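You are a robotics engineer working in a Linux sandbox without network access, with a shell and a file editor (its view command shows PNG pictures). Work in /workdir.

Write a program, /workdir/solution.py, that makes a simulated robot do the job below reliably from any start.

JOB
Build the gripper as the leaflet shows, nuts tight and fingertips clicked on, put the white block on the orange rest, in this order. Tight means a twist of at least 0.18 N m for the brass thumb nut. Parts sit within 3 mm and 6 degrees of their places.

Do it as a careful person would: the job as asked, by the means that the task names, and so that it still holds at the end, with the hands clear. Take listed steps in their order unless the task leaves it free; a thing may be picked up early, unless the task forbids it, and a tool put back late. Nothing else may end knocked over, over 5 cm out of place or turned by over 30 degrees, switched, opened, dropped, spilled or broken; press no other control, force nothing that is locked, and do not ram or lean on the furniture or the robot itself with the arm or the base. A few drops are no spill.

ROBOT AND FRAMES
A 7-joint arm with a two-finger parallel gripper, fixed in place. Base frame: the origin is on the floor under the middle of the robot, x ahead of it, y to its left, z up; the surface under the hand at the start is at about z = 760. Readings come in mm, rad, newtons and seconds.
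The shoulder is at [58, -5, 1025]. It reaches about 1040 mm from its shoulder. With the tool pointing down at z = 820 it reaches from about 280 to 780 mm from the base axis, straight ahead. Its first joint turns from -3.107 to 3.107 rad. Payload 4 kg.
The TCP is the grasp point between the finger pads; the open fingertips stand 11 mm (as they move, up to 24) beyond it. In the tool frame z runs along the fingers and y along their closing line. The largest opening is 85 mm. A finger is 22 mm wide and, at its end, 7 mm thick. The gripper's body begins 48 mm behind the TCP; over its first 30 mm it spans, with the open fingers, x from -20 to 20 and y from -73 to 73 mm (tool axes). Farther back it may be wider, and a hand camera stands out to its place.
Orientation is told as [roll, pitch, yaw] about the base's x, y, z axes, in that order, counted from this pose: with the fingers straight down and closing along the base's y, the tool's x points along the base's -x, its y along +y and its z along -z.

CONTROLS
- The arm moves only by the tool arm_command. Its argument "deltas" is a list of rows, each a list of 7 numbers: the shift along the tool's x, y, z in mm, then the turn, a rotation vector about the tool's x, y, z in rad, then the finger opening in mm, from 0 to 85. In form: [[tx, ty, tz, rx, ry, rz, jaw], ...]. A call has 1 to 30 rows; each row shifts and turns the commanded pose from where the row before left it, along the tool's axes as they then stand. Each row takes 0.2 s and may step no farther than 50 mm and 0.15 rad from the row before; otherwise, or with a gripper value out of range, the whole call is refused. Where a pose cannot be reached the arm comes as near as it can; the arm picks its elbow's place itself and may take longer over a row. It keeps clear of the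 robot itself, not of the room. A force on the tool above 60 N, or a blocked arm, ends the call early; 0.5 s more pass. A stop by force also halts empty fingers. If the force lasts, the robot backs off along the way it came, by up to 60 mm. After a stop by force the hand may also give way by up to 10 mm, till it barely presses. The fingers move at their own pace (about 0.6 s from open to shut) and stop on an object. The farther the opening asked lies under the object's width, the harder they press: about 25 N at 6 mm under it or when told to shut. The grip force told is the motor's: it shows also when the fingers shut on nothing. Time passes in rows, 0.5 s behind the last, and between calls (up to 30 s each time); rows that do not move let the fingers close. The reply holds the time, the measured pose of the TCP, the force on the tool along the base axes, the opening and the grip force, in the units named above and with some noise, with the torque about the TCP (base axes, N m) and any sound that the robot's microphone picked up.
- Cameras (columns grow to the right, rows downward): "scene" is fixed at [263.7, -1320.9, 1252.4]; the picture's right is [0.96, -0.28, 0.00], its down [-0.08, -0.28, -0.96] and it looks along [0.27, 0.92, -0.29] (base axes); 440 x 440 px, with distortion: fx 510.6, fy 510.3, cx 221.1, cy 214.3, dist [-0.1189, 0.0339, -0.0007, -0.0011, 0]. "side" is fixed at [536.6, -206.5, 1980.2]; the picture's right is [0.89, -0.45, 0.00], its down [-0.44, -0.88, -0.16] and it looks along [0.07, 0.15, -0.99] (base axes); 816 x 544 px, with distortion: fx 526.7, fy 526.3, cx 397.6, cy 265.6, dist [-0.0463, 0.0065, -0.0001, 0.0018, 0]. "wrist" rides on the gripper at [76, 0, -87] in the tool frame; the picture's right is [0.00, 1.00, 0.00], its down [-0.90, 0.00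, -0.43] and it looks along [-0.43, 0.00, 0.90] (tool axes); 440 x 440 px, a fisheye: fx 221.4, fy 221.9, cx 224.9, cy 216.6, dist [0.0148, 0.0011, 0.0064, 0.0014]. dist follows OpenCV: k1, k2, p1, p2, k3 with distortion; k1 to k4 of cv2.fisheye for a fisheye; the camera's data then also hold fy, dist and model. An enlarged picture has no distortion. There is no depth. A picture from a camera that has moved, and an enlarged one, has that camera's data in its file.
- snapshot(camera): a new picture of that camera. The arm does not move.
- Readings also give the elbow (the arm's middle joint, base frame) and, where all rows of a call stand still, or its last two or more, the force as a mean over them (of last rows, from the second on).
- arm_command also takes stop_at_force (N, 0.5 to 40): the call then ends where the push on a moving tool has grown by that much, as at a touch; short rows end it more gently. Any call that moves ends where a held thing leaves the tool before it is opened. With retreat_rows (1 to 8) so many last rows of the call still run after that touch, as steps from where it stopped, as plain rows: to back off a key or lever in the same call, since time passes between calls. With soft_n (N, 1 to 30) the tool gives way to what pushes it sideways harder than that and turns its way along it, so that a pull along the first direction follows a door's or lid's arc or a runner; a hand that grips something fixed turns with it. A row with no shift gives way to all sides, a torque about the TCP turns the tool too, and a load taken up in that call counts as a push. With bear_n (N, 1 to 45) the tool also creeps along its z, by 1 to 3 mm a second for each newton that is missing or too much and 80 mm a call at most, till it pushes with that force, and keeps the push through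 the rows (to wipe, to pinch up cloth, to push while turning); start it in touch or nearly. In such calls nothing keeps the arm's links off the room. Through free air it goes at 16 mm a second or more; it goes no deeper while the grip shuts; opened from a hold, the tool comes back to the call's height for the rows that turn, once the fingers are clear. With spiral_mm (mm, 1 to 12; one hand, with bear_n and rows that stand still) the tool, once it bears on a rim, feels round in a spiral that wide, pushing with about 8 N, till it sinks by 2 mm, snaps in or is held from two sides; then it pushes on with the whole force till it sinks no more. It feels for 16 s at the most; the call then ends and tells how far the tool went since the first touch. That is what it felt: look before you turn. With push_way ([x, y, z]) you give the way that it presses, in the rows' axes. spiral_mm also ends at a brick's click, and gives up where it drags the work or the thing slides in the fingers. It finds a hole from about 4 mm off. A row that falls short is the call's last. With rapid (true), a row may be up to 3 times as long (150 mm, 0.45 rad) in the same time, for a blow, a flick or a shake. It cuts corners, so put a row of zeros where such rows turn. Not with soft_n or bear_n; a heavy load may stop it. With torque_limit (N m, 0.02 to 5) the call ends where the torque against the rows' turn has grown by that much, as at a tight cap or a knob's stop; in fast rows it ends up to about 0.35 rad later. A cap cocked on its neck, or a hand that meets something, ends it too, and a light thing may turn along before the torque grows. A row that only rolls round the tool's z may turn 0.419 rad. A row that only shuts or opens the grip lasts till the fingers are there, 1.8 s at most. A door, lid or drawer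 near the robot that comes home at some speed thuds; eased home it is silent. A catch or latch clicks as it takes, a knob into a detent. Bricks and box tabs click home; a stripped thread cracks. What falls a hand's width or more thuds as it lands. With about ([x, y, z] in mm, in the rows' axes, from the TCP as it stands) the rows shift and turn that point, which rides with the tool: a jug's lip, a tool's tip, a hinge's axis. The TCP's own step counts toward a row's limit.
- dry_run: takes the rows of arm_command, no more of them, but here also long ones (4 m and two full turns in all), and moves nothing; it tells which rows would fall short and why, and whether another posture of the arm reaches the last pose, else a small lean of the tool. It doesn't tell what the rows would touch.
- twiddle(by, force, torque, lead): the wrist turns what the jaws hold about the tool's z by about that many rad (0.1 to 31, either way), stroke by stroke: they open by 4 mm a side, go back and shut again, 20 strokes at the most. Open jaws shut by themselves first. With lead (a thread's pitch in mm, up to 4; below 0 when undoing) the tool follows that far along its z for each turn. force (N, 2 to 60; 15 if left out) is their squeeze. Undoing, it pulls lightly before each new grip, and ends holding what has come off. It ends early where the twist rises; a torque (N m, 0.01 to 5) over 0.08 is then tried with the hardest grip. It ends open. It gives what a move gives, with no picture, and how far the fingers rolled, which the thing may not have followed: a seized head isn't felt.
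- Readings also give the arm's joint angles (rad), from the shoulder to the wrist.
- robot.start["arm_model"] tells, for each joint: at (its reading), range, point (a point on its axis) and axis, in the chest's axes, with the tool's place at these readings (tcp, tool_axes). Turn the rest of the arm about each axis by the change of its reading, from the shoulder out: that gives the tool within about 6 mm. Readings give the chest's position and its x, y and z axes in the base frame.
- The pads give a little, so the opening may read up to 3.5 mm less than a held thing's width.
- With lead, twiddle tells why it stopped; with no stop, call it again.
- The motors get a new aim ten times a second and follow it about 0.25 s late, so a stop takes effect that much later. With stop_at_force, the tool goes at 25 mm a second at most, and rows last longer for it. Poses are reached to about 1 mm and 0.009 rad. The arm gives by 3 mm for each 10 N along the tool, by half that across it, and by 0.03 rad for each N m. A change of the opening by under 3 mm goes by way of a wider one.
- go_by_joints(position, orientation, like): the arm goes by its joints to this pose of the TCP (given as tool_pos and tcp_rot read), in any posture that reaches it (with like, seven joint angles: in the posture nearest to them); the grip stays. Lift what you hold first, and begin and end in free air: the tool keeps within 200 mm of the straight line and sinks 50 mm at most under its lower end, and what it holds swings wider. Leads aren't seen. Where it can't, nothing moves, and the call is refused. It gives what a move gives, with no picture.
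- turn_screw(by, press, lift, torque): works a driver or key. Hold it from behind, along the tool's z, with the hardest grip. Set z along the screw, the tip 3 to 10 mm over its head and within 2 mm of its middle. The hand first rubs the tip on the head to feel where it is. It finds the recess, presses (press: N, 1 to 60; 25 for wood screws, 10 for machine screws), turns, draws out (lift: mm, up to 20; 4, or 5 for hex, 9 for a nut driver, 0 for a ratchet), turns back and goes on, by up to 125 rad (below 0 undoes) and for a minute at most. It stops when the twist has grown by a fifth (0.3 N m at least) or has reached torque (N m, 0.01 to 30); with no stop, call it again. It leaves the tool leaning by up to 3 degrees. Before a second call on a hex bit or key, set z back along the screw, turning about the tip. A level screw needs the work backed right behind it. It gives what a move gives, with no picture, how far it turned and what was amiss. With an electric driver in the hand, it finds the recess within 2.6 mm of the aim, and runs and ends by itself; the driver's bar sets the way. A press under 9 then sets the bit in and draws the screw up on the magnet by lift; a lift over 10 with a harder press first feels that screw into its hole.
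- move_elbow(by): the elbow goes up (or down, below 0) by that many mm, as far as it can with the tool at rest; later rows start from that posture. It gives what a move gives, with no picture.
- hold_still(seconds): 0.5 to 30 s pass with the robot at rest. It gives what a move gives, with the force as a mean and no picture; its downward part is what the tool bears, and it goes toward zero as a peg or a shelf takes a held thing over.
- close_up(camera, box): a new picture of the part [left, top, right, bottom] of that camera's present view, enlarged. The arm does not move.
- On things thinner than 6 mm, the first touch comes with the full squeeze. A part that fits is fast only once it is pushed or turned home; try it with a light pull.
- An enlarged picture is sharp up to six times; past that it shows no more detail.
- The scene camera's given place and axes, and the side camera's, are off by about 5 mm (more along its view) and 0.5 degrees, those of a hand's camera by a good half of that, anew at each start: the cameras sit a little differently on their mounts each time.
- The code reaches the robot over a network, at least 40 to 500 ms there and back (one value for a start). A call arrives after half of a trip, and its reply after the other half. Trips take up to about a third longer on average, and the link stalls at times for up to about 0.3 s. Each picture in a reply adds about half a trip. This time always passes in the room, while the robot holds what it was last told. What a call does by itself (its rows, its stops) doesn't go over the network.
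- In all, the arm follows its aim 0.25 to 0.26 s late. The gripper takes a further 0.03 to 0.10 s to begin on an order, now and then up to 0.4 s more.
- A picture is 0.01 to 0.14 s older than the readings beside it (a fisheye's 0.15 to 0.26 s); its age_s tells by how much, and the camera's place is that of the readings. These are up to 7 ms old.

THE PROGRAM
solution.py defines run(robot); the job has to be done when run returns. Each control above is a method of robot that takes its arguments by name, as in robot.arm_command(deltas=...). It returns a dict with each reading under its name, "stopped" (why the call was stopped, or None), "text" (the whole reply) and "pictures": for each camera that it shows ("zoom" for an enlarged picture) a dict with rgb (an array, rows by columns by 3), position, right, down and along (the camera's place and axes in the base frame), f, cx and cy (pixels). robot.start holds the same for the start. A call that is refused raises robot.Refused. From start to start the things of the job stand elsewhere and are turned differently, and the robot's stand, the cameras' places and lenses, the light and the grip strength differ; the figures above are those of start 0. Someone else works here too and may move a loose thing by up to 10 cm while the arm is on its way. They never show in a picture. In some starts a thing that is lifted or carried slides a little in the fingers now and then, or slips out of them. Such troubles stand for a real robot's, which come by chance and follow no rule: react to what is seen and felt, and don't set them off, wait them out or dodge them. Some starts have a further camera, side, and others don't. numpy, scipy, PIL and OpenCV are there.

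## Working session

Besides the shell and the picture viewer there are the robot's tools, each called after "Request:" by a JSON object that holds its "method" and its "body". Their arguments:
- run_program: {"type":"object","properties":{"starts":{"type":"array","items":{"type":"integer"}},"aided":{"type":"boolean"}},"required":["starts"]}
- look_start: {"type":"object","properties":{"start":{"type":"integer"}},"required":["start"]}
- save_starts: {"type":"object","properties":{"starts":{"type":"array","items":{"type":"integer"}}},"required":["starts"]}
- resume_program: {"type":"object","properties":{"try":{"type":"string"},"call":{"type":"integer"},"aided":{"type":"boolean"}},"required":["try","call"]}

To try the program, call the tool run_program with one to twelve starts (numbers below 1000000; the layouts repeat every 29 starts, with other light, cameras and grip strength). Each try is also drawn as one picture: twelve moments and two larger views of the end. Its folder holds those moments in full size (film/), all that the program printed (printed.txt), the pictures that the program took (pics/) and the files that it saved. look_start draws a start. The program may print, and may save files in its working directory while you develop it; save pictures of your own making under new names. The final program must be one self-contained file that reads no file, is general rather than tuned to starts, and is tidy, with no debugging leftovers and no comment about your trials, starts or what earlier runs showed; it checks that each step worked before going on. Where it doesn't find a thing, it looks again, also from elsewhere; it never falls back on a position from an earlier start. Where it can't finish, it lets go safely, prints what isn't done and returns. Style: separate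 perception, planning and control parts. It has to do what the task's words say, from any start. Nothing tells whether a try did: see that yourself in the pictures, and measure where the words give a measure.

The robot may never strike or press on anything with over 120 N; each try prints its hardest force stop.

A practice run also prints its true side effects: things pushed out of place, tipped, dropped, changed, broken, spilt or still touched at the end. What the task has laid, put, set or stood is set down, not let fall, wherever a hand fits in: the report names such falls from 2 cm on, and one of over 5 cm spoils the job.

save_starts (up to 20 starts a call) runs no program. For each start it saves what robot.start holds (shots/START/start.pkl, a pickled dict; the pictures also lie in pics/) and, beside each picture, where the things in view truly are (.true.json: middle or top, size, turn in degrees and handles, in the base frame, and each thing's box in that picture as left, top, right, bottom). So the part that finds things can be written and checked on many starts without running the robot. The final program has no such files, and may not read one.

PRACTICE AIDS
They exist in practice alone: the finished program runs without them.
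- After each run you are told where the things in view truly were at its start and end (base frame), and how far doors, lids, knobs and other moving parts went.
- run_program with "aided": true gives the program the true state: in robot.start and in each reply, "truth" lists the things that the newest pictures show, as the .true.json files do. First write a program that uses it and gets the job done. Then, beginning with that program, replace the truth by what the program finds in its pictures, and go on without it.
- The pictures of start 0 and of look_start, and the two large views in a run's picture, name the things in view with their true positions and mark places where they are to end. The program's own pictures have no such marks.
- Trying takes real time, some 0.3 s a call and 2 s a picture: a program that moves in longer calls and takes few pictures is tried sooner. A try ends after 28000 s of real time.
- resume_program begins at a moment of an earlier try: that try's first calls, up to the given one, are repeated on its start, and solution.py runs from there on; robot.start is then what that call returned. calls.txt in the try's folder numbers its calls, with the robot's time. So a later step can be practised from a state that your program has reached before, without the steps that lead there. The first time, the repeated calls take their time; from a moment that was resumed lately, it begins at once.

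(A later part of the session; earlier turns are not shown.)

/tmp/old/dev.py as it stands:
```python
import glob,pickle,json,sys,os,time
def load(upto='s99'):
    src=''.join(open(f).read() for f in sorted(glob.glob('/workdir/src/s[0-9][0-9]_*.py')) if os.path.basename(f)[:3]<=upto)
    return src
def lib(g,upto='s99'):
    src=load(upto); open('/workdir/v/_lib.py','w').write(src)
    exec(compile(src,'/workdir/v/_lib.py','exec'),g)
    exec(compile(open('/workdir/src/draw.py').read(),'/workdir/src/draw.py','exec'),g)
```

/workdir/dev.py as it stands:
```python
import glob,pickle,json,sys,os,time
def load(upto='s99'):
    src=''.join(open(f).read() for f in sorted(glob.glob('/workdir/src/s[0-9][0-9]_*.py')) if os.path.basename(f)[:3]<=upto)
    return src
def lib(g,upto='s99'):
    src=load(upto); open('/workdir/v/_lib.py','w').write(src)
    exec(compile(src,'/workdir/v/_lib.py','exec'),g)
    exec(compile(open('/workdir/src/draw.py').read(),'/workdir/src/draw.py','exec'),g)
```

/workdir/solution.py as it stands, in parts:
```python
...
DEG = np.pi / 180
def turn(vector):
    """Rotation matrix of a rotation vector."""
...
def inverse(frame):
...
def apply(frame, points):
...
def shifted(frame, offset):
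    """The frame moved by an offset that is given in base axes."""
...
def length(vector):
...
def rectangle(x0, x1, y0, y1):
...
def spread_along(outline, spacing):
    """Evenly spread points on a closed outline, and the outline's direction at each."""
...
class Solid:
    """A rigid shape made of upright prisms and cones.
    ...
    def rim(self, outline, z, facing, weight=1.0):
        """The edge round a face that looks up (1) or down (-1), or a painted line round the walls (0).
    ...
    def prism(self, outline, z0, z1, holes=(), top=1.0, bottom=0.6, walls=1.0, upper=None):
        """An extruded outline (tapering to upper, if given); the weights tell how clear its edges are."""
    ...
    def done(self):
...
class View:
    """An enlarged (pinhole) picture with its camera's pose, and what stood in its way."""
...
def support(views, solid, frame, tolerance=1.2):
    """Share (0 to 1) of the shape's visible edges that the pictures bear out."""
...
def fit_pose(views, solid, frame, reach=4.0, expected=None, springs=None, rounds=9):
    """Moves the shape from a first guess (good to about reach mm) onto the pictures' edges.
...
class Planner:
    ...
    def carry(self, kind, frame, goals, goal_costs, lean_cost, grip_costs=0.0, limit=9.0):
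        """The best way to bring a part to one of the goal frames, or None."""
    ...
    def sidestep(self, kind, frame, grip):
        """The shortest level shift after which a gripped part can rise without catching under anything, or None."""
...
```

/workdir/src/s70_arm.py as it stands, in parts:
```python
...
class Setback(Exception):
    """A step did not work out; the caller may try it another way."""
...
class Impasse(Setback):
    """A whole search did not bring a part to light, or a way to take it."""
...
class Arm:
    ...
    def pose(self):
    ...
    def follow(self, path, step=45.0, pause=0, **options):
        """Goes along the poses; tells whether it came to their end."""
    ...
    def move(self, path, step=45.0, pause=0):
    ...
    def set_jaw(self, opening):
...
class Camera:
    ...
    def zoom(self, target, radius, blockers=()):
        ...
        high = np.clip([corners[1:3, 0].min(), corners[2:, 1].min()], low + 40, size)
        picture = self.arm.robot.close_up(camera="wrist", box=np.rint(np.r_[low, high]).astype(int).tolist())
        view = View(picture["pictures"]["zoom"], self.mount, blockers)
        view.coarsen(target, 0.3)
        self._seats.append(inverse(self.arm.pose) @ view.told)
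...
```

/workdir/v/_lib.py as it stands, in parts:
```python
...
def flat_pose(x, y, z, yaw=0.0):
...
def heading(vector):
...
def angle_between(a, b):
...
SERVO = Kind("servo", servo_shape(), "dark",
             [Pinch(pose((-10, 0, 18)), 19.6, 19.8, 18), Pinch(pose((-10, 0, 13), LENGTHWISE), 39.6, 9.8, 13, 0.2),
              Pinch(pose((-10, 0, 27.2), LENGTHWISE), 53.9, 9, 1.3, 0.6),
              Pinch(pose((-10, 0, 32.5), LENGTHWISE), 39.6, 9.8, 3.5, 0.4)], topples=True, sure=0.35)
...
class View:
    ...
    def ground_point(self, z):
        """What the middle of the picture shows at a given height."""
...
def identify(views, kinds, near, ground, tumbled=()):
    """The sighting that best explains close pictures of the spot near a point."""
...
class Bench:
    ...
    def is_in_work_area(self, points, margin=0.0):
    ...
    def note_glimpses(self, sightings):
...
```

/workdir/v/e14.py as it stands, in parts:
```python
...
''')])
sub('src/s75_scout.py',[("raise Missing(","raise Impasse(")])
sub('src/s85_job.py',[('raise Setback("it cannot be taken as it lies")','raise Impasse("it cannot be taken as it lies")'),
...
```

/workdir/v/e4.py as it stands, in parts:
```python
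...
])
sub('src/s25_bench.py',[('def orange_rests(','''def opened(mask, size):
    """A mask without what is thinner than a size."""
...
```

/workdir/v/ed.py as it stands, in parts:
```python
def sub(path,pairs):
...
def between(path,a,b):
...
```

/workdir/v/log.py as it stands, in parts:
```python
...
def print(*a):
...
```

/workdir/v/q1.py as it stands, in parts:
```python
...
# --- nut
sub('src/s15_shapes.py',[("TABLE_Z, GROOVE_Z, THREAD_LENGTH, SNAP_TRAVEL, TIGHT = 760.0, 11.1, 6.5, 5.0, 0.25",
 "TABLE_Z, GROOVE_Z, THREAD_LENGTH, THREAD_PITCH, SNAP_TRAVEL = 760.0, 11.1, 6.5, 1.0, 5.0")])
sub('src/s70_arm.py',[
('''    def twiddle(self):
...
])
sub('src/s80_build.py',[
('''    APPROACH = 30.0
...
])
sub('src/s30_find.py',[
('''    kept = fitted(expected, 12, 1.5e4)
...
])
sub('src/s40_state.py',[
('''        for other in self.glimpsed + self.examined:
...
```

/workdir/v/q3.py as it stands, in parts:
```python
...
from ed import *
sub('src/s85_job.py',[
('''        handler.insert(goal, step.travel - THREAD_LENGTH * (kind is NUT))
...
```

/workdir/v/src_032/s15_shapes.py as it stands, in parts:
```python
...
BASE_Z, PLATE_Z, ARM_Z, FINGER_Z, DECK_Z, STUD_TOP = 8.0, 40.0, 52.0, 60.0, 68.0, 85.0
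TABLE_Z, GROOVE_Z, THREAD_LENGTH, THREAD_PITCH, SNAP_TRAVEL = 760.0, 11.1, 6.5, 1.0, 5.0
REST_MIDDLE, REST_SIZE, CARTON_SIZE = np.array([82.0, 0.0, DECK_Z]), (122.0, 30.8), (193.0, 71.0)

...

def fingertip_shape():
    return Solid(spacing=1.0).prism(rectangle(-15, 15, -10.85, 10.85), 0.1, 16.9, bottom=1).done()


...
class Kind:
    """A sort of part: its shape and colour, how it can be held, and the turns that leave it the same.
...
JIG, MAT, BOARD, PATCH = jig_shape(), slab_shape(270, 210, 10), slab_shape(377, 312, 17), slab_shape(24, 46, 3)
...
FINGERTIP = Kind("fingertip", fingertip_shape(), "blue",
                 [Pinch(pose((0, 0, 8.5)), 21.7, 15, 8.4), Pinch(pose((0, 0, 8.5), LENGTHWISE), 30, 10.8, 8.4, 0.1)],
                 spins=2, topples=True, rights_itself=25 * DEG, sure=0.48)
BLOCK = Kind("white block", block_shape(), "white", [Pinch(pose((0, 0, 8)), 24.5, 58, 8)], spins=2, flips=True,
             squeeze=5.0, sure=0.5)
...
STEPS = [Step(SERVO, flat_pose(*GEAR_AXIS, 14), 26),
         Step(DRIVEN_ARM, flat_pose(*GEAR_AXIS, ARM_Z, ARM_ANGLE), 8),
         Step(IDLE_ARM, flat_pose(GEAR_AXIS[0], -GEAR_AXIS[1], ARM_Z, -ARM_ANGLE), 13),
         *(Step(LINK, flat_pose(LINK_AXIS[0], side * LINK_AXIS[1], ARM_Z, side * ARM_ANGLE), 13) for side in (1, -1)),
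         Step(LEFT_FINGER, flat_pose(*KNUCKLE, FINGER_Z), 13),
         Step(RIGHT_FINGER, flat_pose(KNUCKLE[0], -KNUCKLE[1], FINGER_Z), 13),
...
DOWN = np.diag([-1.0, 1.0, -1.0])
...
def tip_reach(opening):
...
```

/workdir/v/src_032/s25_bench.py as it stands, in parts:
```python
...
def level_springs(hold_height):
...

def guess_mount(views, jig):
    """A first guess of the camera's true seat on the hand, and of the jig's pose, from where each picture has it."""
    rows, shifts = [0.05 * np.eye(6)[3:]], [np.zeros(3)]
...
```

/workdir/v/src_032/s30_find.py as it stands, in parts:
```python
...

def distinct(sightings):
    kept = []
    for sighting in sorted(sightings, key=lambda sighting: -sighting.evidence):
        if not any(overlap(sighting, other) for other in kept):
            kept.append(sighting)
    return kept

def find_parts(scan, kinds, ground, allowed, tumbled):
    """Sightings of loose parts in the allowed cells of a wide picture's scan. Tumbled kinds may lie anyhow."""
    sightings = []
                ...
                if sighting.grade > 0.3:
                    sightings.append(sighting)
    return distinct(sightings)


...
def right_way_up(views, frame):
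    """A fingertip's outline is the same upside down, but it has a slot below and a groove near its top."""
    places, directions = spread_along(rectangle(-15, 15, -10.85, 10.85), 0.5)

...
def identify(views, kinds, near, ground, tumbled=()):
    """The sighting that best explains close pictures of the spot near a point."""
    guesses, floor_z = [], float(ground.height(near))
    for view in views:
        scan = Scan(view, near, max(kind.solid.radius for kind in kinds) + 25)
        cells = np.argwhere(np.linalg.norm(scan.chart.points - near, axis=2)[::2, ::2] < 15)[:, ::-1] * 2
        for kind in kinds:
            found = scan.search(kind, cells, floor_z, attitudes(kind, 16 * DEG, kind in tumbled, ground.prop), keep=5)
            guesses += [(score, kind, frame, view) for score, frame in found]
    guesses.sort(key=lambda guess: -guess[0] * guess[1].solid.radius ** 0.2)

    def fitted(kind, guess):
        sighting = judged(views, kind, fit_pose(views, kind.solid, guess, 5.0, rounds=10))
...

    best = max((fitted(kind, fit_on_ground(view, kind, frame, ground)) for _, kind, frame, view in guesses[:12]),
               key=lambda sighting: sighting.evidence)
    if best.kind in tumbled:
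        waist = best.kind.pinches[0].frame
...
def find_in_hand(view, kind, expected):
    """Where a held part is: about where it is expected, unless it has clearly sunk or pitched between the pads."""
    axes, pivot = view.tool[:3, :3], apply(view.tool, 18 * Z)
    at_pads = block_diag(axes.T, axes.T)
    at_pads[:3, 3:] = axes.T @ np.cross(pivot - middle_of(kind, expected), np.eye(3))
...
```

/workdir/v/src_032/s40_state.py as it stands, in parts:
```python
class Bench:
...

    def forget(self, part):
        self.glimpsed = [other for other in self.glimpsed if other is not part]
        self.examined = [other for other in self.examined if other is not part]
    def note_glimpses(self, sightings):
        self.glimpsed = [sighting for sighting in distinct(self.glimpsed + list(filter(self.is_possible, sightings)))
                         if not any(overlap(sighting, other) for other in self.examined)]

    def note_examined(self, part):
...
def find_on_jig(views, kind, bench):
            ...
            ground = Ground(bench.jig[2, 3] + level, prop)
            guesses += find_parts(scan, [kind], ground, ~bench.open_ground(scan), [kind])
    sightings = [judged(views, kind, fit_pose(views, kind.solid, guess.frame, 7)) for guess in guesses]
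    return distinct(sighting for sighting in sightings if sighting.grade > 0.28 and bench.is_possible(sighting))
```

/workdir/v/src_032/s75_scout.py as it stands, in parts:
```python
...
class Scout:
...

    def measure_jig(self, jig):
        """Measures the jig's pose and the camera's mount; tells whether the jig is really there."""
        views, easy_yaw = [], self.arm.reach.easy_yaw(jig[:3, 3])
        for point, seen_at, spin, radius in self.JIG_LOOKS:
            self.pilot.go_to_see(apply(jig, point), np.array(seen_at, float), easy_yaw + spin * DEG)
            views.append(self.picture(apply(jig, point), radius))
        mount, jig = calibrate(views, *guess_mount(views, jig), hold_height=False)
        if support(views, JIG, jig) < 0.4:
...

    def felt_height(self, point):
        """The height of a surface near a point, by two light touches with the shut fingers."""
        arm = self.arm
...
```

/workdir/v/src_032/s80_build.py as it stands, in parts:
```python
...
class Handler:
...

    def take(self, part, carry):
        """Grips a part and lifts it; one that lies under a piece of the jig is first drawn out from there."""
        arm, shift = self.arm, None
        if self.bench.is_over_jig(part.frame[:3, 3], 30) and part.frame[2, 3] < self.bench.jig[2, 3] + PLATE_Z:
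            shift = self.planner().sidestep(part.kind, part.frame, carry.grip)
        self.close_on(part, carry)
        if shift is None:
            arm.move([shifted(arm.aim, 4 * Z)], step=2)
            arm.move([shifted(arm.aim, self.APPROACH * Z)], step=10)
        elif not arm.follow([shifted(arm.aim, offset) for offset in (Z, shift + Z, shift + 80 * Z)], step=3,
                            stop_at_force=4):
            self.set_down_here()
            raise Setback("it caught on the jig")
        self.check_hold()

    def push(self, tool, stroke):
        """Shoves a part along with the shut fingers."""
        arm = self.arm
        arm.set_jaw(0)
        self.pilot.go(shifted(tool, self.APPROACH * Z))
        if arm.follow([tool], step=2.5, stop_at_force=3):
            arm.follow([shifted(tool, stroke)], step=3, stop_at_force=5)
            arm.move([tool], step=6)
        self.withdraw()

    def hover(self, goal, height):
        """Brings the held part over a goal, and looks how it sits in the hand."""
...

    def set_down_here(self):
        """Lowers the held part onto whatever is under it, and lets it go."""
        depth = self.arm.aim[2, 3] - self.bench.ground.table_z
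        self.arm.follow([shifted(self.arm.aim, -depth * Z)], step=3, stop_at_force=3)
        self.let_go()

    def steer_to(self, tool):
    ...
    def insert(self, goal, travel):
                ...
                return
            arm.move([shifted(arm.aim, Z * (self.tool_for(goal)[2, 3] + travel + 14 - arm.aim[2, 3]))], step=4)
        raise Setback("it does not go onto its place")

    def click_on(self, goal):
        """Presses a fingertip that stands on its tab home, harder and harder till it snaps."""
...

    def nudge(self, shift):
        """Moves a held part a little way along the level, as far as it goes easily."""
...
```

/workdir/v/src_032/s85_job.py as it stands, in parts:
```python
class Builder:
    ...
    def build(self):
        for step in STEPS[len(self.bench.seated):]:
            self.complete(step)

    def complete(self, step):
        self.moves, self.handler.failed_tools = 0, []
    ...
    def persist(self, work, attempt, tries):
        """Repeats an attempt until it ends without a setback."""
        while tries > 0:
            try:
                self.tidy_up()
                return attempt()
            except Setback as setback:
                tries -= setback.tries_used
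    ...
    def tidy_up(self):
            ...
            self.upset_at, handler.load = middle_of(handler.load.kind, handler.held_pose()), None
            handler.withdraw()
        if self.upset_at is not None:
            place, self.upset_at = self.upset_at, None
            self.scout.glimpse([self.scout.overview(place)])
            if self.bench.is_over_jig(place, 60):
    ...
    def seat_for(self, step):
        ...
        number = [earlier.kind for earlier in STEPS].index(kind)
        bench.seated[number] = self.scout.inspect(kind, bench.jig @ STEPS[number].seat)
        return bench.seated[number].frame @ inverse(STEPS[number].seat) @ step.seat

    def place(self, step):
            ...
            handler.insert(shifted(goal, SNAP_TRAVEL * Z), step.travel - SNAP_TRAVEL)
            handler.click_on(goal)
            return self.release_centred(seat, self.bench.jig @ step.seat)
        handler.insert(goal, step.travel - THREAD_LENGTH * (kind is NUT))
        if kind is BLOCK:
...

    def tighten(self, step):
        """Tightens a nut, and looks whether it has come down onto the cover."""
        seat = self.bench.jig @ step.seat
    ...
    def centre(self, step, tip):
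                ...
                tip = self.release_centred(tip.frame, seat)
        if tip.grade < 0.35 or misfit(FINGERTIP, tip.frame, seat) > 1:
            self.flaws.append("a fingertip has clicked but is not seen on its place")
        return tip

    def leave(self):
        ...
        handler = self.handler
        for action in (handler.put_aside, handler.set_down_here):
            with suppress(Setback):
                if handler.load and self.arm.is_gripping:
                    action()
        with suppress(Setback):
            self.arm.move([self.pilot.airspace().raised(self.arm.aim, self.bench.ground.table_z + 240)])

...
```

View /workdir/v/a.png

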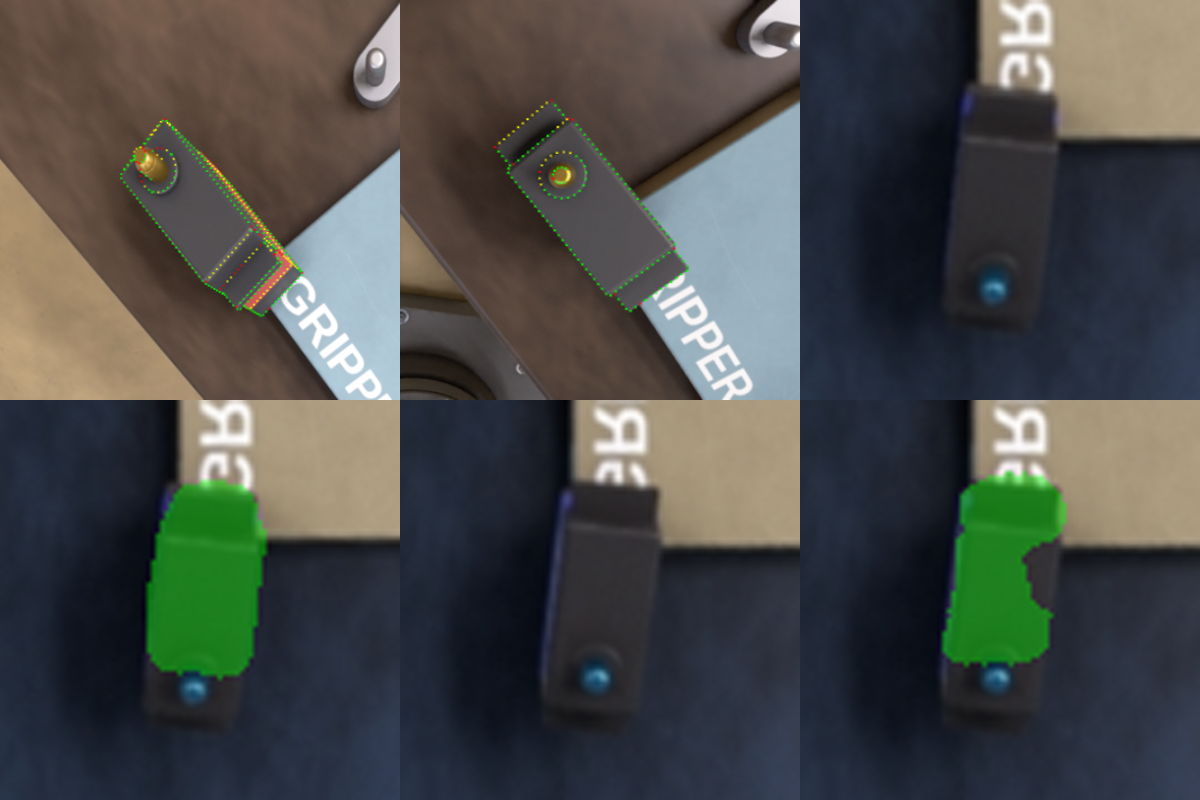

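```bash
cd /workdir && cat > v/q9.py <<'EOF'
import sys; sys.path.insert(0,'/workdir/v')
from ed import *
sub('src/s15_shapes.py',[
('''def fingertip_shape():
    return Solid(spacing=1.0).prism(rectangle(-15, 15, -10.85, 10.85), 0.1, 16.9, bottom=1).done()
''','''def fingertip_shape(with_groove=False):
    tip = Solid(spacing=1.0).prism(TIP_OUTLINE, 0.1, 16.9, bottom=1)
    return (tip.rim(TIP_OUTLINE, GROOVE_Z, 0) if with_groove else tip).done()
'''),
('''BLOCK = Kind("white block"''','''# From close by, a fingertip's groove shows more clearly than its upper edge, and could be taken for that.
HELD_FINGERTIP = Kind("fingertip", fingertip_shape(with_groove=True), "blue", FINGERTIP.pinches)
BLOCK = Kind("white block"'''),
("TABLE_Z, GROOVE_Z, THREAD_LENGTH, THREAD_PITCH, SNAP_TRAVEL = 760.0, 11.1, 6.5, 1.0, 5.0\n",
 "TABLE_Z, THREAD_LENGTH, THREAD_PITCH = 760.0, 6.5, 1.0\nTIP_OUTLINE, GROOVE_Z, SNAP_TRAVEL = rectangle(-15, 15, -10.85, 10.85), 11.1, 5.0\n"),
])
sub('src/s30_find.py',[
("spread_along(rectangle(-15, 15, -10.85, 10.85), 0.5)","spread_along(TIP_OUTLINE, 0.5)"),
('''    axes, pivot = view.tool[:3, :3], apply(view.tool, 18 * Z)
''','''    kind = HELD_FINGERTIP if kind is FINGERTIP else kind
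    axes, pivot = view.tool[:3, :3], apply(view.tool, 18 * Z)
'''),
('''def distinct(sightings):
    kept = []
    for sighting in sorted(sightings, key=lambda sighting: -sighting.evidence):
        if not any(overlap(sighting, other) for other in kept):
''','''def distinct(sightings, wanted=None):
    """The sightings that no stronger one lies over. A wanted kind gives way only to things of its own colour."""
    kept = []
    for sighting in sorted(sightings, key=lambda sighting: -sighting.evidence):
        rivals = [other for other in kept if sighting.kind is not wanted or other.kind.colour == wanted.colour]
        if not any(overlap(sighting, other) for other in rivals):
'''),
('''def find_parts(scan, kinds, ground, allowed, tumbled):
''','''def find_parts(scan, kinds, ground, allowed, tumbled):
'''),
('''                    sightings.append(sighting)
    return distinct(sightings)
''','''                    sightings.append(sighting)
    return sightings
'''),
('''    guesses, floor_z = [], float(ground.height(near))
    for view in views:
        scan = Scan(view, near, max(kind.solid.radius for kind in kinds) + 25)
        cells = np.argwhere(np.linalg.norm(scan.chart.points - near, axis=2)[::2, ::2] < 15)[:, ::-1] * 2
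        for kind in kinds:
            found = scan.search(kind, cells, floor_z, attitudes(kind, 16 * DEG, kind in tumbled, ground.prop), keep=5)
            guesses += [(score, kind, frame, view) for score, frame in found]
    guesses.sort(key=lambda guess: -guess[0] * guess[1].solid.radius ** 0.2)

''','''    scans = [Scan(view, near, max(kind.solid.radius for kind in kinds) + 25) for view in views]
    cells = np.argwhere(np.linalg.norm(scans[0].chart.points - near, axis=2)[::2, ::2] < 15)[:, ::-1] * 2

    def guesses(among, anyhow):
        found = [(score * kind.solid.radius ** 0.2, kind, frame, scan.view) for scan in scans for kind in among
                 for score, frame in scan.search(kind, cells, float(ground.height(near)),
                                                 attitudes(kind, 16 * DEG, anyhow, ground.prop), keep=5)]
        return sorted(found, key=lambda guess: -guess[0])[:12]

'''),
('''    best = max((fitted(kind, fit_on_ground(view, kind, frame, ground)) for _, kind, frame, view in guesses[:12]),
               key=lambda sighting: sighting.evidence)
''','''    starts = guesses(kinds, False) + guesses([kind for kind in kinds if kind in tumbled], True)
    best = max((fitted(kind, fit_on_ground(view, kind, frame, ground)) for _, kind, frame, view in starts),
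               key=lambda sighting: sighting.evidence)
'''),
])
sub('src/s40_state.py',[
('''        self.glimpsed = [sighting for sighting in distinct(self.glimpsed + list(filter(self.is_possible, sightings)))
                         if not any(overlap(sighting, other) for other in self.examined)]
''','''        candidates = distinct(self.glimpsed + list(filter(self.is_possible, sightings)), self.unseated_kinds()[0])
        self.glimpsed = [part for part in candidates if not any(overlap(part, other) for other in self.examined)]
'''),
('''            guesses += find_parts(scan, [kind], ground, ~bench.open_ground(scan), [kind])
''','''            guesses += distinct(find_parts(scan, [kind], ground, ~bench.open_ground(scan), [kind]))
'''),
('''    def forget(self, part):
''','''    def move_jig(self, jig):
        """Notes a new pose of the jig, with all that is seated on it."""
        self.seated = [part._replace(frame=jig @ inverse(self.jig) @ part.frame) for part in self.seated]
        self.jig = jig

    def forget(self, part):
'''),
])
sub('src/s25_bench.py',[
('''def guess_mount(views, jig):
''','''def find_jig_again(view, jig):
    """The jig's pose in a wide picture if it has clearly moved by more than 2 mm, or else None."""
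    guesses = [jig] + [fit_jig_roughly([view], rest)[1]
                       for _, rest in orange_rests(view.rgb, view.project, jig[2, 3])[:2]]
    frames = [fit_pose([view], JIG, shifted(guess, Z * (jig - guess)[2, 3]), 5, springs=level_springs(True))
              for guess in guesses]
    best = max(frames, key=partial(support, [view], JIG))
    moved = np.linalg.norm(apply(best, JIG.corners) - apply(jig, JIG.corners), axis=1).max()
    return best if moved > 2 and support([view], JIG, best) > max(support([view], JIG, jig) + 0.1, 0.25) else None


def guess_mount(views, jig):
'''),
])
sub('src/s70_arm.py',[
('''        picture = self.arm.robot.close_up(camera="wrist", box=np.rint(np.r_[low, high]).astype(int).tolist())
        view = View(picture["pictures"]["zoom"], self.mount, blockers)
''','''        reply = self.arm.robot.close_up(camera="wrist", box=np.rint(np.r_[low, high]).astype(int).tolist())
        self.arm.heard += reply.get("heard", "")
        view = View(reply["pictures"]["zoom"], self.mount, blockers)
'''),
])
sub('src/s75_scout.py',[
('''    def measure_jig(self, jig):
        """Measures the jig's pose and the camera's mount; tells whether the jig is really there."""
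        views, easy_yaw = [], self.arm.reach.easy_yaw(jig[:3, 3])
        for point, seen_at, spin, radius in self.JIG_LOOKS:
            self.pilot.go_to_see(apply(jig, point), np.array(seen_at, float), easy_yaw + spin * DEG)
            views.append(self.picture(apply(jig, point), radius))
''','''    def jig_views(self, jig):
        easy_yaw = self.arm.reach.easy_yaw(jig[:3, 3])
        return [self.look(apply(jig, point), seen_at, easy_yaw + spin * DEG, radius)
                for point, seen_at, spin, radius in self.JIG_LOOKS]

    def measure_jig(self, jig):
        """Measures the jig's pose and the camera's mount; tells whether the jig is really there."""
        views = self.jig_views(jig)
'''),
('''    def felt_height(self, point):
''','''    def follow_jig(self):
        """Looks whether the jig still stands where it did, and measures it anew if not."""
        bench = self.bench
        view = self.overview(bench.jig[:3, 3])
        view.blockers.clear()
        jig = find_jig_again(view, bench.jig)
        if jig is not None:
            bench.move_jig(jig)
            bench.move_jig(fit_pose(self.jig_views(jig), JIG, jig, 3, springs=level_springs(True), rounds=12))

    def felt_height(self, point):
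'''),
])
sub('src/s80_build.py',[
(between('src/s80_build.py','    def take(self, part, carry):','    def push(self'),
'''    def take(self, part, carry):
        """Grips a part and lifts it; one that lies under a piece of the jig is first drawn out from there."""
        arm, shift = self.arm, None
        is_on_jig = self.bench.is_over_jig(part.frame[:3, 3], 30)
        if is_on_jig and part.frame[2, 3] < self.bench.jig[2, 3] + PLATE_Z:
            shift = self.planner().sidestep(part.kind, part.frame, carry.grip)
        self.close_on(part, carry)
        if shift is not None:
            self.lift_off([Z, shift + Z, shift + 80 * Z], 4)
        elif is_on_jig:
            self.lift_off([(self.APPROACH + 4) * Z], 10)
        else:
            arm.move([shifted(arm.aim, 4 * Z)], step=2)
            arm.move([shifted(arm.aim, self.APPROACH * Z)], step=10)
        self.check_hold()

    def lift_off(self, offsets, pull):
        """Lifts the held part off the jig by way of some offsets. One that takes more than a pull is left there."""
        arm = self.arm
        limit = min(pull + max(arm.reading["contact_force"][2], 0.0), 40.0)
        if not arm.follow([shifted(arm.aim, offset) for offset in offsets], step=3, stop_at_force=limit):
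            self.check_hold()
            self.open_here()
            raise Setback("it caught on the jig")

'''),
('''    def set_down_here(self):
        """Lowers the held part onto whatever is under it, and lets it go."""
        depth = self.arm.aim[2, 3] - self.bench.ground.table_z
        self.arm.follow([shifted(self.arm.aim, -depth * Z)], step=3, stop_at_force=3)
        self.let_go()
''','''    def open_here(self):
        """Lowers the held part onto whatever is under it, and opens the fingers."""
        depth = self.arm.aim[2, 3] - self.bench.ground.table_z
        self.arm.follow([shifted(self.arm.aim, -depth * Z)], step=3, stop_at_force=3)
        self.arm.set_jaw(self.load.opening)
'''),
('''            arm.move([shifted(arm.aim, Z * (self.tool_for(goal)[2, 3] + travel + 14 - arm.aim[2, 3]))], step=4)
''','''            self.lift_off([Z * (self.tool_for(goal)[2, 3] + travel + 14 - arm.aim[2, 3])], 15)
'''),
(between('src/s80_build.py','    def click_on(self, goal):','    def nudge(self'),
'''    def click_on(self, tool):
        """Presses on a fingertip, harder and harder, about where the hand is once that is home. Tells if it snapped."""
        arm = self.arm
        for depth in (2, 4, 7, 10):
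            if "snap" not in arm.heard and arm.reading["contact_force"][2] < 25:
                arm.move([shifted(arm.aim, Z * (tool[2, 3] - depth - arm.aim[2, 3]))], step=1.0)
        arm.move([shifted(arm.aim, Z * (arm.pose[2, 3] - arm.aim[2, 3]))], step=3, pause=1)
        return "snap" in arm.heard

    def press_home(self, seat):
        """Presses with the shut fingers on a fingertip that stands on its tab. Tells whether it snapped."""
        arm, top = self.arm, apply(seat, FINGERTIP.solid.high * Z)
        tool = pose(top + tip_reach(0) * Z, turn(Z * arm.reach.easy_yaw(top)) @ DOWN)
        arm.set_jaw(0)
        self.pilot.go(shifted(tool, self.APPROACH * Z))
        arm.follow([tool], step=2, stop_at_force=3)
        has_clicked = self.click_on(tool)
        self.withdraw()
        return has_clicked

'''),
])
sub('src/s85_job.py',[
('''        for step in STEPS[len(self.bench.seated):]:
            self.complete(step)
''','''        for step in STEPS[len(self.bench.seated):]:
            self.complete(step)
        self.persist("looking over the finished work", self.review, 2)
'''),
('''        while tries > 0:
            try:
                self.tidy_up()
                return attempt()
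''','''        is_repeat = False
        while tries > 0:
            try:
                if is_repeat and self.bench.jig is not None:
                    self.tidy_up()
                is_repeat = True
                return attempt()
'''),
('''            handler.withdraw()
        if self.upset_at is not None:
''','''            handler.withdraw()
        self.scout.follow_jig()
        if self.upset_at is not None:
'''),
('''        bench.seated[number] = self.scout.inspect(kind, bench.jig @ STEPS[number].seat)
        return bench.seated[number].frame @ inverse(STEPS[number].seat) @ step.seat
''','''        seat = bench.jig @ STEPS[number].seat
        finger = self.scout.inspect(kind, seat)
        if finger.grade < 0.35 or misfit(kind, finger.frame, seat) > 2:
            raise Impasse("its finger is no longer in place")
        bench.seated[number] = finger
        return finger.frame @ inverse(STEPS[number].seat) @ step.seat
'''),
('''            handler.click_on(goal)
            return self.release_centred(seat, self.bench.jig @ step.seat)
''','''            if handler.click_on(handler.tool_for(goal)):
                return self.release_centred(seat, self.bench.jig @ step.seat)
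            handler.let_go()
            return self.press_home(seat)
'''),
('''    def tighten(self, step):
''','''    def press_home(self, seat):
        """Clicks on a fingertip that is wedged on its tab; pulling it off again could lift the finger with it."""
        self.upset_at = middle_of(FINGERTIP, seat)
        tip = self.scout.inspect(FINGERTIP, seat)
        offset = middle_of(FINGERTIP, tip.frame) - middle_of(FINGERTIP, seat)
        if length(offset[:2]) < 5 and tip.grade > 0.25:
            has_clicked = self.handler.press_home(shifted(seat, offset * (1, 1, 0)))
            tip = self.scout.inspect(FINGERTIP, seat)
            if has_clicked or (tip.grade > 0.5 and tip.frame[2, 3] < seat[2, 3] + 1.2):
                self.upset_at = None
                return Sighting(FINGERTIP, shifted(seat, offset * (1, 1, 0)), 0.0, 0.0)
        raise Setback("it did not click")

    def tighten(self, step):
'''),
('''        if tip.grade < 0.35 or misfit(FINGERTIP, tip.frame, seat) > 1:
            self.flaws.append("a fingertip has clicked but is not seen on its place")
        return tip
''','''        if tip.grade < 0.35:
            raise Setback("it is not seen on its finger")
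        return tip

    def review(self):
        """Looks at the fingertips once more: they are on their places only if the whole linkage is."""
        self.scout.follow_jig()
        for seat in [self.bench.jig @ step.seat for step in STEPS if step.kind is FINGERTIP]:
            tip = self.scout.inspect(FINGERTIP, seat)
            if tip.grade < 0.35 or misfit(FINGERTIP, tip.frame, seat) > 1:
                self.flaws.append("a fingertip is not seen on its place")
'''),
('''        for action in (handler.put_aside, handler.set_down_here):
            with suppress(Setback):
                if handler.load and self.arm.is_gripping:
                    action()
        with suppress(Setback):
''','''        for action in (handler.put_aside, handler.open_here):
            with suppress(Setback):
                if handler.load and self.arm.is_gripping:
                    action()
        with suppress(Setback):
            if handler.load:
                handler.withdraw()
'''),
])
EOF
python v/q9.py && ./mk && awk 'length>120' solution.py; sed -n 1,100p src/s85_job.py
```

```text
2739 solution.py


class Builder:
    """Works through the steps of the leaflet, and checks each one before the next."""

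    def __init__(self, robot):
        self.arm, self.bench = Arm(robot), Bench()
        self.pilot = Pilot(self.arm, self.bench)
        self.scout = Scout(self.pilot)
        self.handler = Handler(self.scout)
        self.moves, self.upset_at, self.flaws = 0, None, []

    def prepare(self):
        self.persist("finding the jig", self.scout.find_jig, 2)
        self.persist("looking over the parts", self.scout.survey, 3)

    def build(self):
        for step in STEPS[len(self.bench.seated):]:
            self.complete(step)
        self.persist("looking over the finished work", self.review, 2)

    def complete(self, step):
        self.moves, self.handler.failed_tools = 0, []
        part = self.persist(f"fitting the {step.kind.name}", partial(self.place, step), 12)
        if step.kind is NUT:
            part = self.persist("tightening the thumb nut", partial(self.tighten, step), 3)
        elif step.kind is FINGERTIP:
            part = self.persist("centring the fingertip", partial(self.centre, step, part), 3)
        self.bench.seated.append(part)

    def persist(self, work, attempt, tries):
        """Repeats an attempt until it ends without a setback."""
        is_repeat = False
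        while tries > 0:
            try:
                if is_repeat and self.bench.jig is not None:
                    self.tidy_up()
                is_repeat = True
                return attempt()
            except Setback as setback:
                tries -= setback.tries_used
                print(f"Setback in {work}: {setback}.")
            except (ValueError, IndexError, cv2.error) as error:
                tries -= 1
                print(f"Setback in {work}: the pictures or readings could not be used ({error}).")
        raise Setback(f"{work} did not work out")

    def tidy_up(self):
        """After a setback: lays aside what is still held, and looks again where things may have moved."""
        handler = self.handler
        if handler.load and self.arm.is_gripping:
            handler.put_aside()
        elif handler.load:
            self.bench.tumbled.add(handler.load.kind)
            self.upset_at, handler.load = middle_of(handler.load.kind, handler.held_pose()), None
            handler.withdraw()
        self.scout.follow_jig()
        if self.upset_at is not None:
            place, self.upset_at = self.upset_at, None
            self.scout.glimpse([self.scout.overview(place)])
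            if self.bench.is_over_jig(place, 60):
                step = STEPS[len(self.bench.seated)]
                self.scout.check_seat(step)
                if not any(self.bench.is_over_jig(part.frame[:3, 3]) for part in self.bench.examined):
                    self.scout.search_jig(step.kind)

    def take(self, part, carry):
        self.upset_at = middle_of(part.kind, part.frame)
        self.bench.forget(part)
        self.handler.take(part, carry)
        self.upset_at, self.bench.felt = None, []

    def fetch(self, kind, seat):
        """Takes up a part so that it can go onto the seat; one that lies badly is first laid out on a mat."""
        for _ in range(5):
            part = self.scout.locate(kind)
            planner = self.handler.planner(but=part)
            carry = planner.to_seat(kind, part.frame, seat)
            detour = planner.to_mat(kind, part.frame) if carry is None or carry.cost > 2.2 + self.moves else None
            if detour and (carry is None or detour.cost < carry.cost + 0.5):
                self.moves += 1
                self.take(part, detour)
                self.handler.lay_down(detour.end.frame)
                self.bench.tumbled.add(kind)
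            elif carry:
                self.take(part, carry)
                return carry.end.frame
            else:
                self.push_out(part, planner.push(kind, part.frame, self.bench.jig))
        raise Setback("it cannot be brought to lie well")

    def push_out(self, part, push):
        """Pushes a part into the open, and looks where it has come to lie."""
        self.bench.forget(part)
        self.bench.felt = []
        if push is None:
            raise Impasse("it cannot be taken as it lies")
        self.handler.push(*push)
        self.upset_at = middle_of(part.kind, part.frame)
        self.tidy_up()
```

```bash
cd /workdir && python - <<'EOF'
import sys; sys.path.insert(0,'/workdir/v')
from ed import *
sub('src/s85_job.py',[(between('src/s85_job.py','        is_repeat = False\n','        raise Setback(f"{work} did'),
'''        used = 0
        while used < tries:
            try:
                if used and self.bench.jig is not None:
                    self.tidy_up()
                return attempt()
            except Setback as setback:
                used += setback.tries_used
                print(f"Setback in {work}: {setback}.")
            except (ValueError, IndexError, cv2.error) as error:
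                used += 1
                print(f"Setback in {work}: the pictures or readings could not be used ({error}).")
''')])
EOF
cat > v/q10.py <<'EOF'
from vw import *
import time
runs=sorted(glob.glob('runs/03[012]*')); sup=[]
for r in runs[int(sys.argv[1])::2]:
    b=os.path.basename(r); cnt=0
    for f in sorted(glob.glob(r+'/vw/*.pkl'),key=lambda f:-int(os.path.basename(f)[:-4])):
        z=pickle.load(open(f,'rb')); S=z['state']
        if S['jig'] is None or z['told'][2,3]<1080: continue
        n=int(os.path.basename(f)[:-4]); v=getv(b,n)
        if length((v.ground_point(800)-S['jig'][:3,3])[:2])>110: continue
        v.blockers.clear(); t=time.time(); j=find_jig_again(v,S['jig']); s=support([v],JIG,S['jig']); sup.append((len(S['seated']),s)); cnt+=1
        if j is not None: print(b,n,'seated',len(S['seated']),'old %.2f new %.2f'%(s,support([v],JIG,j)),j[:3,3],'%.1f'%(heading(j[:3,0])/DEG),'was',S['jig'][:3,3],'%.1fs'%(time.time()-t),flush=True)
        elif cnt==1:
            rng=np.random.default_rng(n); out=[]
            for d,a in ((3,1),(8,3),(25,8),(80,25)):
                w=rng.uniform(0,6.3); wrong=S['jig']@flat_pose(d*np.cos(w),d*np.sin(w),0,a*DEG*rng.uniform(-1,1)); j=find_jig_again(v,wrong)
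                out.append('None' if j is None else '%.1f'%np.linalg.norm(apply(j,JIG.corners)-apply(S['jig'],JIG.corners),axis=1).max())
            print('  ',b,n,len(S['seated']),'%.2f'%s,out,flush=True)
        if cnt>=3: break
print(len(sup),np.array(sup)[:,1].min())
EOF
(./py v/q10.py 0 > v/o0.txt 2>&1 & ./py v/q10.py 1 > v/o1.txt 2>&1; wait); cat v/o0.txt v/o1.txt
```

```text
   030_start40 103 8 0.54 ['0.5', '0.5', '0.5', '0.5']
   030_start42 148 8 0.52 ['0.7', '0.7', '0.7', '0.7']
   030_start44 230 13 0.52 ['0.3', '0.3', '0.3', '0.3']
   032_start116 140 5 0.63 ['0.2', '0.2', '0.3', '0.3']
7 0.49670194893436004
   030_start39 199 14 0.42 ['0.6', 'None', 'None', 'None']
   030_start41 197 14 0.41 ['1.4', '1.4', '1.4', '1.4']
   030_start45 85 6 0.56 ['0.9', '0.9', '0.9', '0.9']
   030_start47 127 6 0.52 ['0.8', '0.8', '0.8', '0.8']
   031_start105 83 7 0.53 ['0.1', '0.1', '0.2', '0.2']
   031_start107 119 11 0.44 ['0.9', '0.9', '0.9', '0.9']
9 0.4132709782124019
```

```bash
cd /workdir && cat > v/q11.py <<'EOF'
from vw import *
for b,n in (('032_start117',153),('032_start117',157),('030_start39',199)):
    v=getv(b,n); J=v.S['jig']; v.blockers.clear(); j=find_jig_again(v,J)
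    print(b,n,apply(inverse(J),v.ground_point(800)),len(orange_rests(v.rgb,v.project,J[2,3])),None if j is None else (j[:3,3],heading(j[:3,0])/DEG,support([v],JIG,j)),support([v],JIG,J))
b='032_start116'
for ns in (range(11,20),range(23,32)):
  for n in (8,25,38,50):
    if n not in range(ns[0]-3,ns[-1]): continue
    v=getv(b,n); B=getv(b,20).B; B.glimpsed=[]; scan=Scan(v,v.ground_point(B.ground.table_z+12),250)
    B.note_glimpses(find_parts(scan,[k for k in B.unseated_kinds() if k is not BLOCK],B.ground,B.open_ground(scan)&B.is_in_work_area(scan.chart.points,20),()))
    print(n,[(x.kind.name[-6:],round(float(x.grade),2)) for x in B.glimpsed])
vs=[getv(b,n) for n in (74,75)]; s2=identify(vs,[SERVO],np.array([429,505,789.]),vs[0].B.ground,[SERVO]); print(s2.grade,angle_between(s2.frame[:3,2],Z)/DEG)
EOF
./py v/q11.py; ./py v/vw.py 030_start39 199r 032_start117:153r
```

```text
032_start117 153 [161.   30.2  39.7] 2 (array([457.6, -18.8, 760.3]), -73.7123588925841, np.float64(0.4794293249680722)) 0.07735376481340518
032_start117 157 [22.   1.3 39.7] 2 (array([458.2, -18.5, 760.3]), -73.72269094449422, np.float64(0.38101285765609133)) 0.07966218622673268
030_start39 199 [60.8 64.  39.9] 0 None 0.41522303358700313
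8 [('link', 0.84), ('link', 0.73), ('finger', 0.41), ('servo', 0.49), ('mb nut', 0.73)]
25 [('link', 0.78), ('link', 0.69), ('finger', 0.42), ('mb nut', 0.72), ('servo', 0.47), ('link', 0.37), ('link', 0.35)]
0.5273714978833317 23.25613324195851
```

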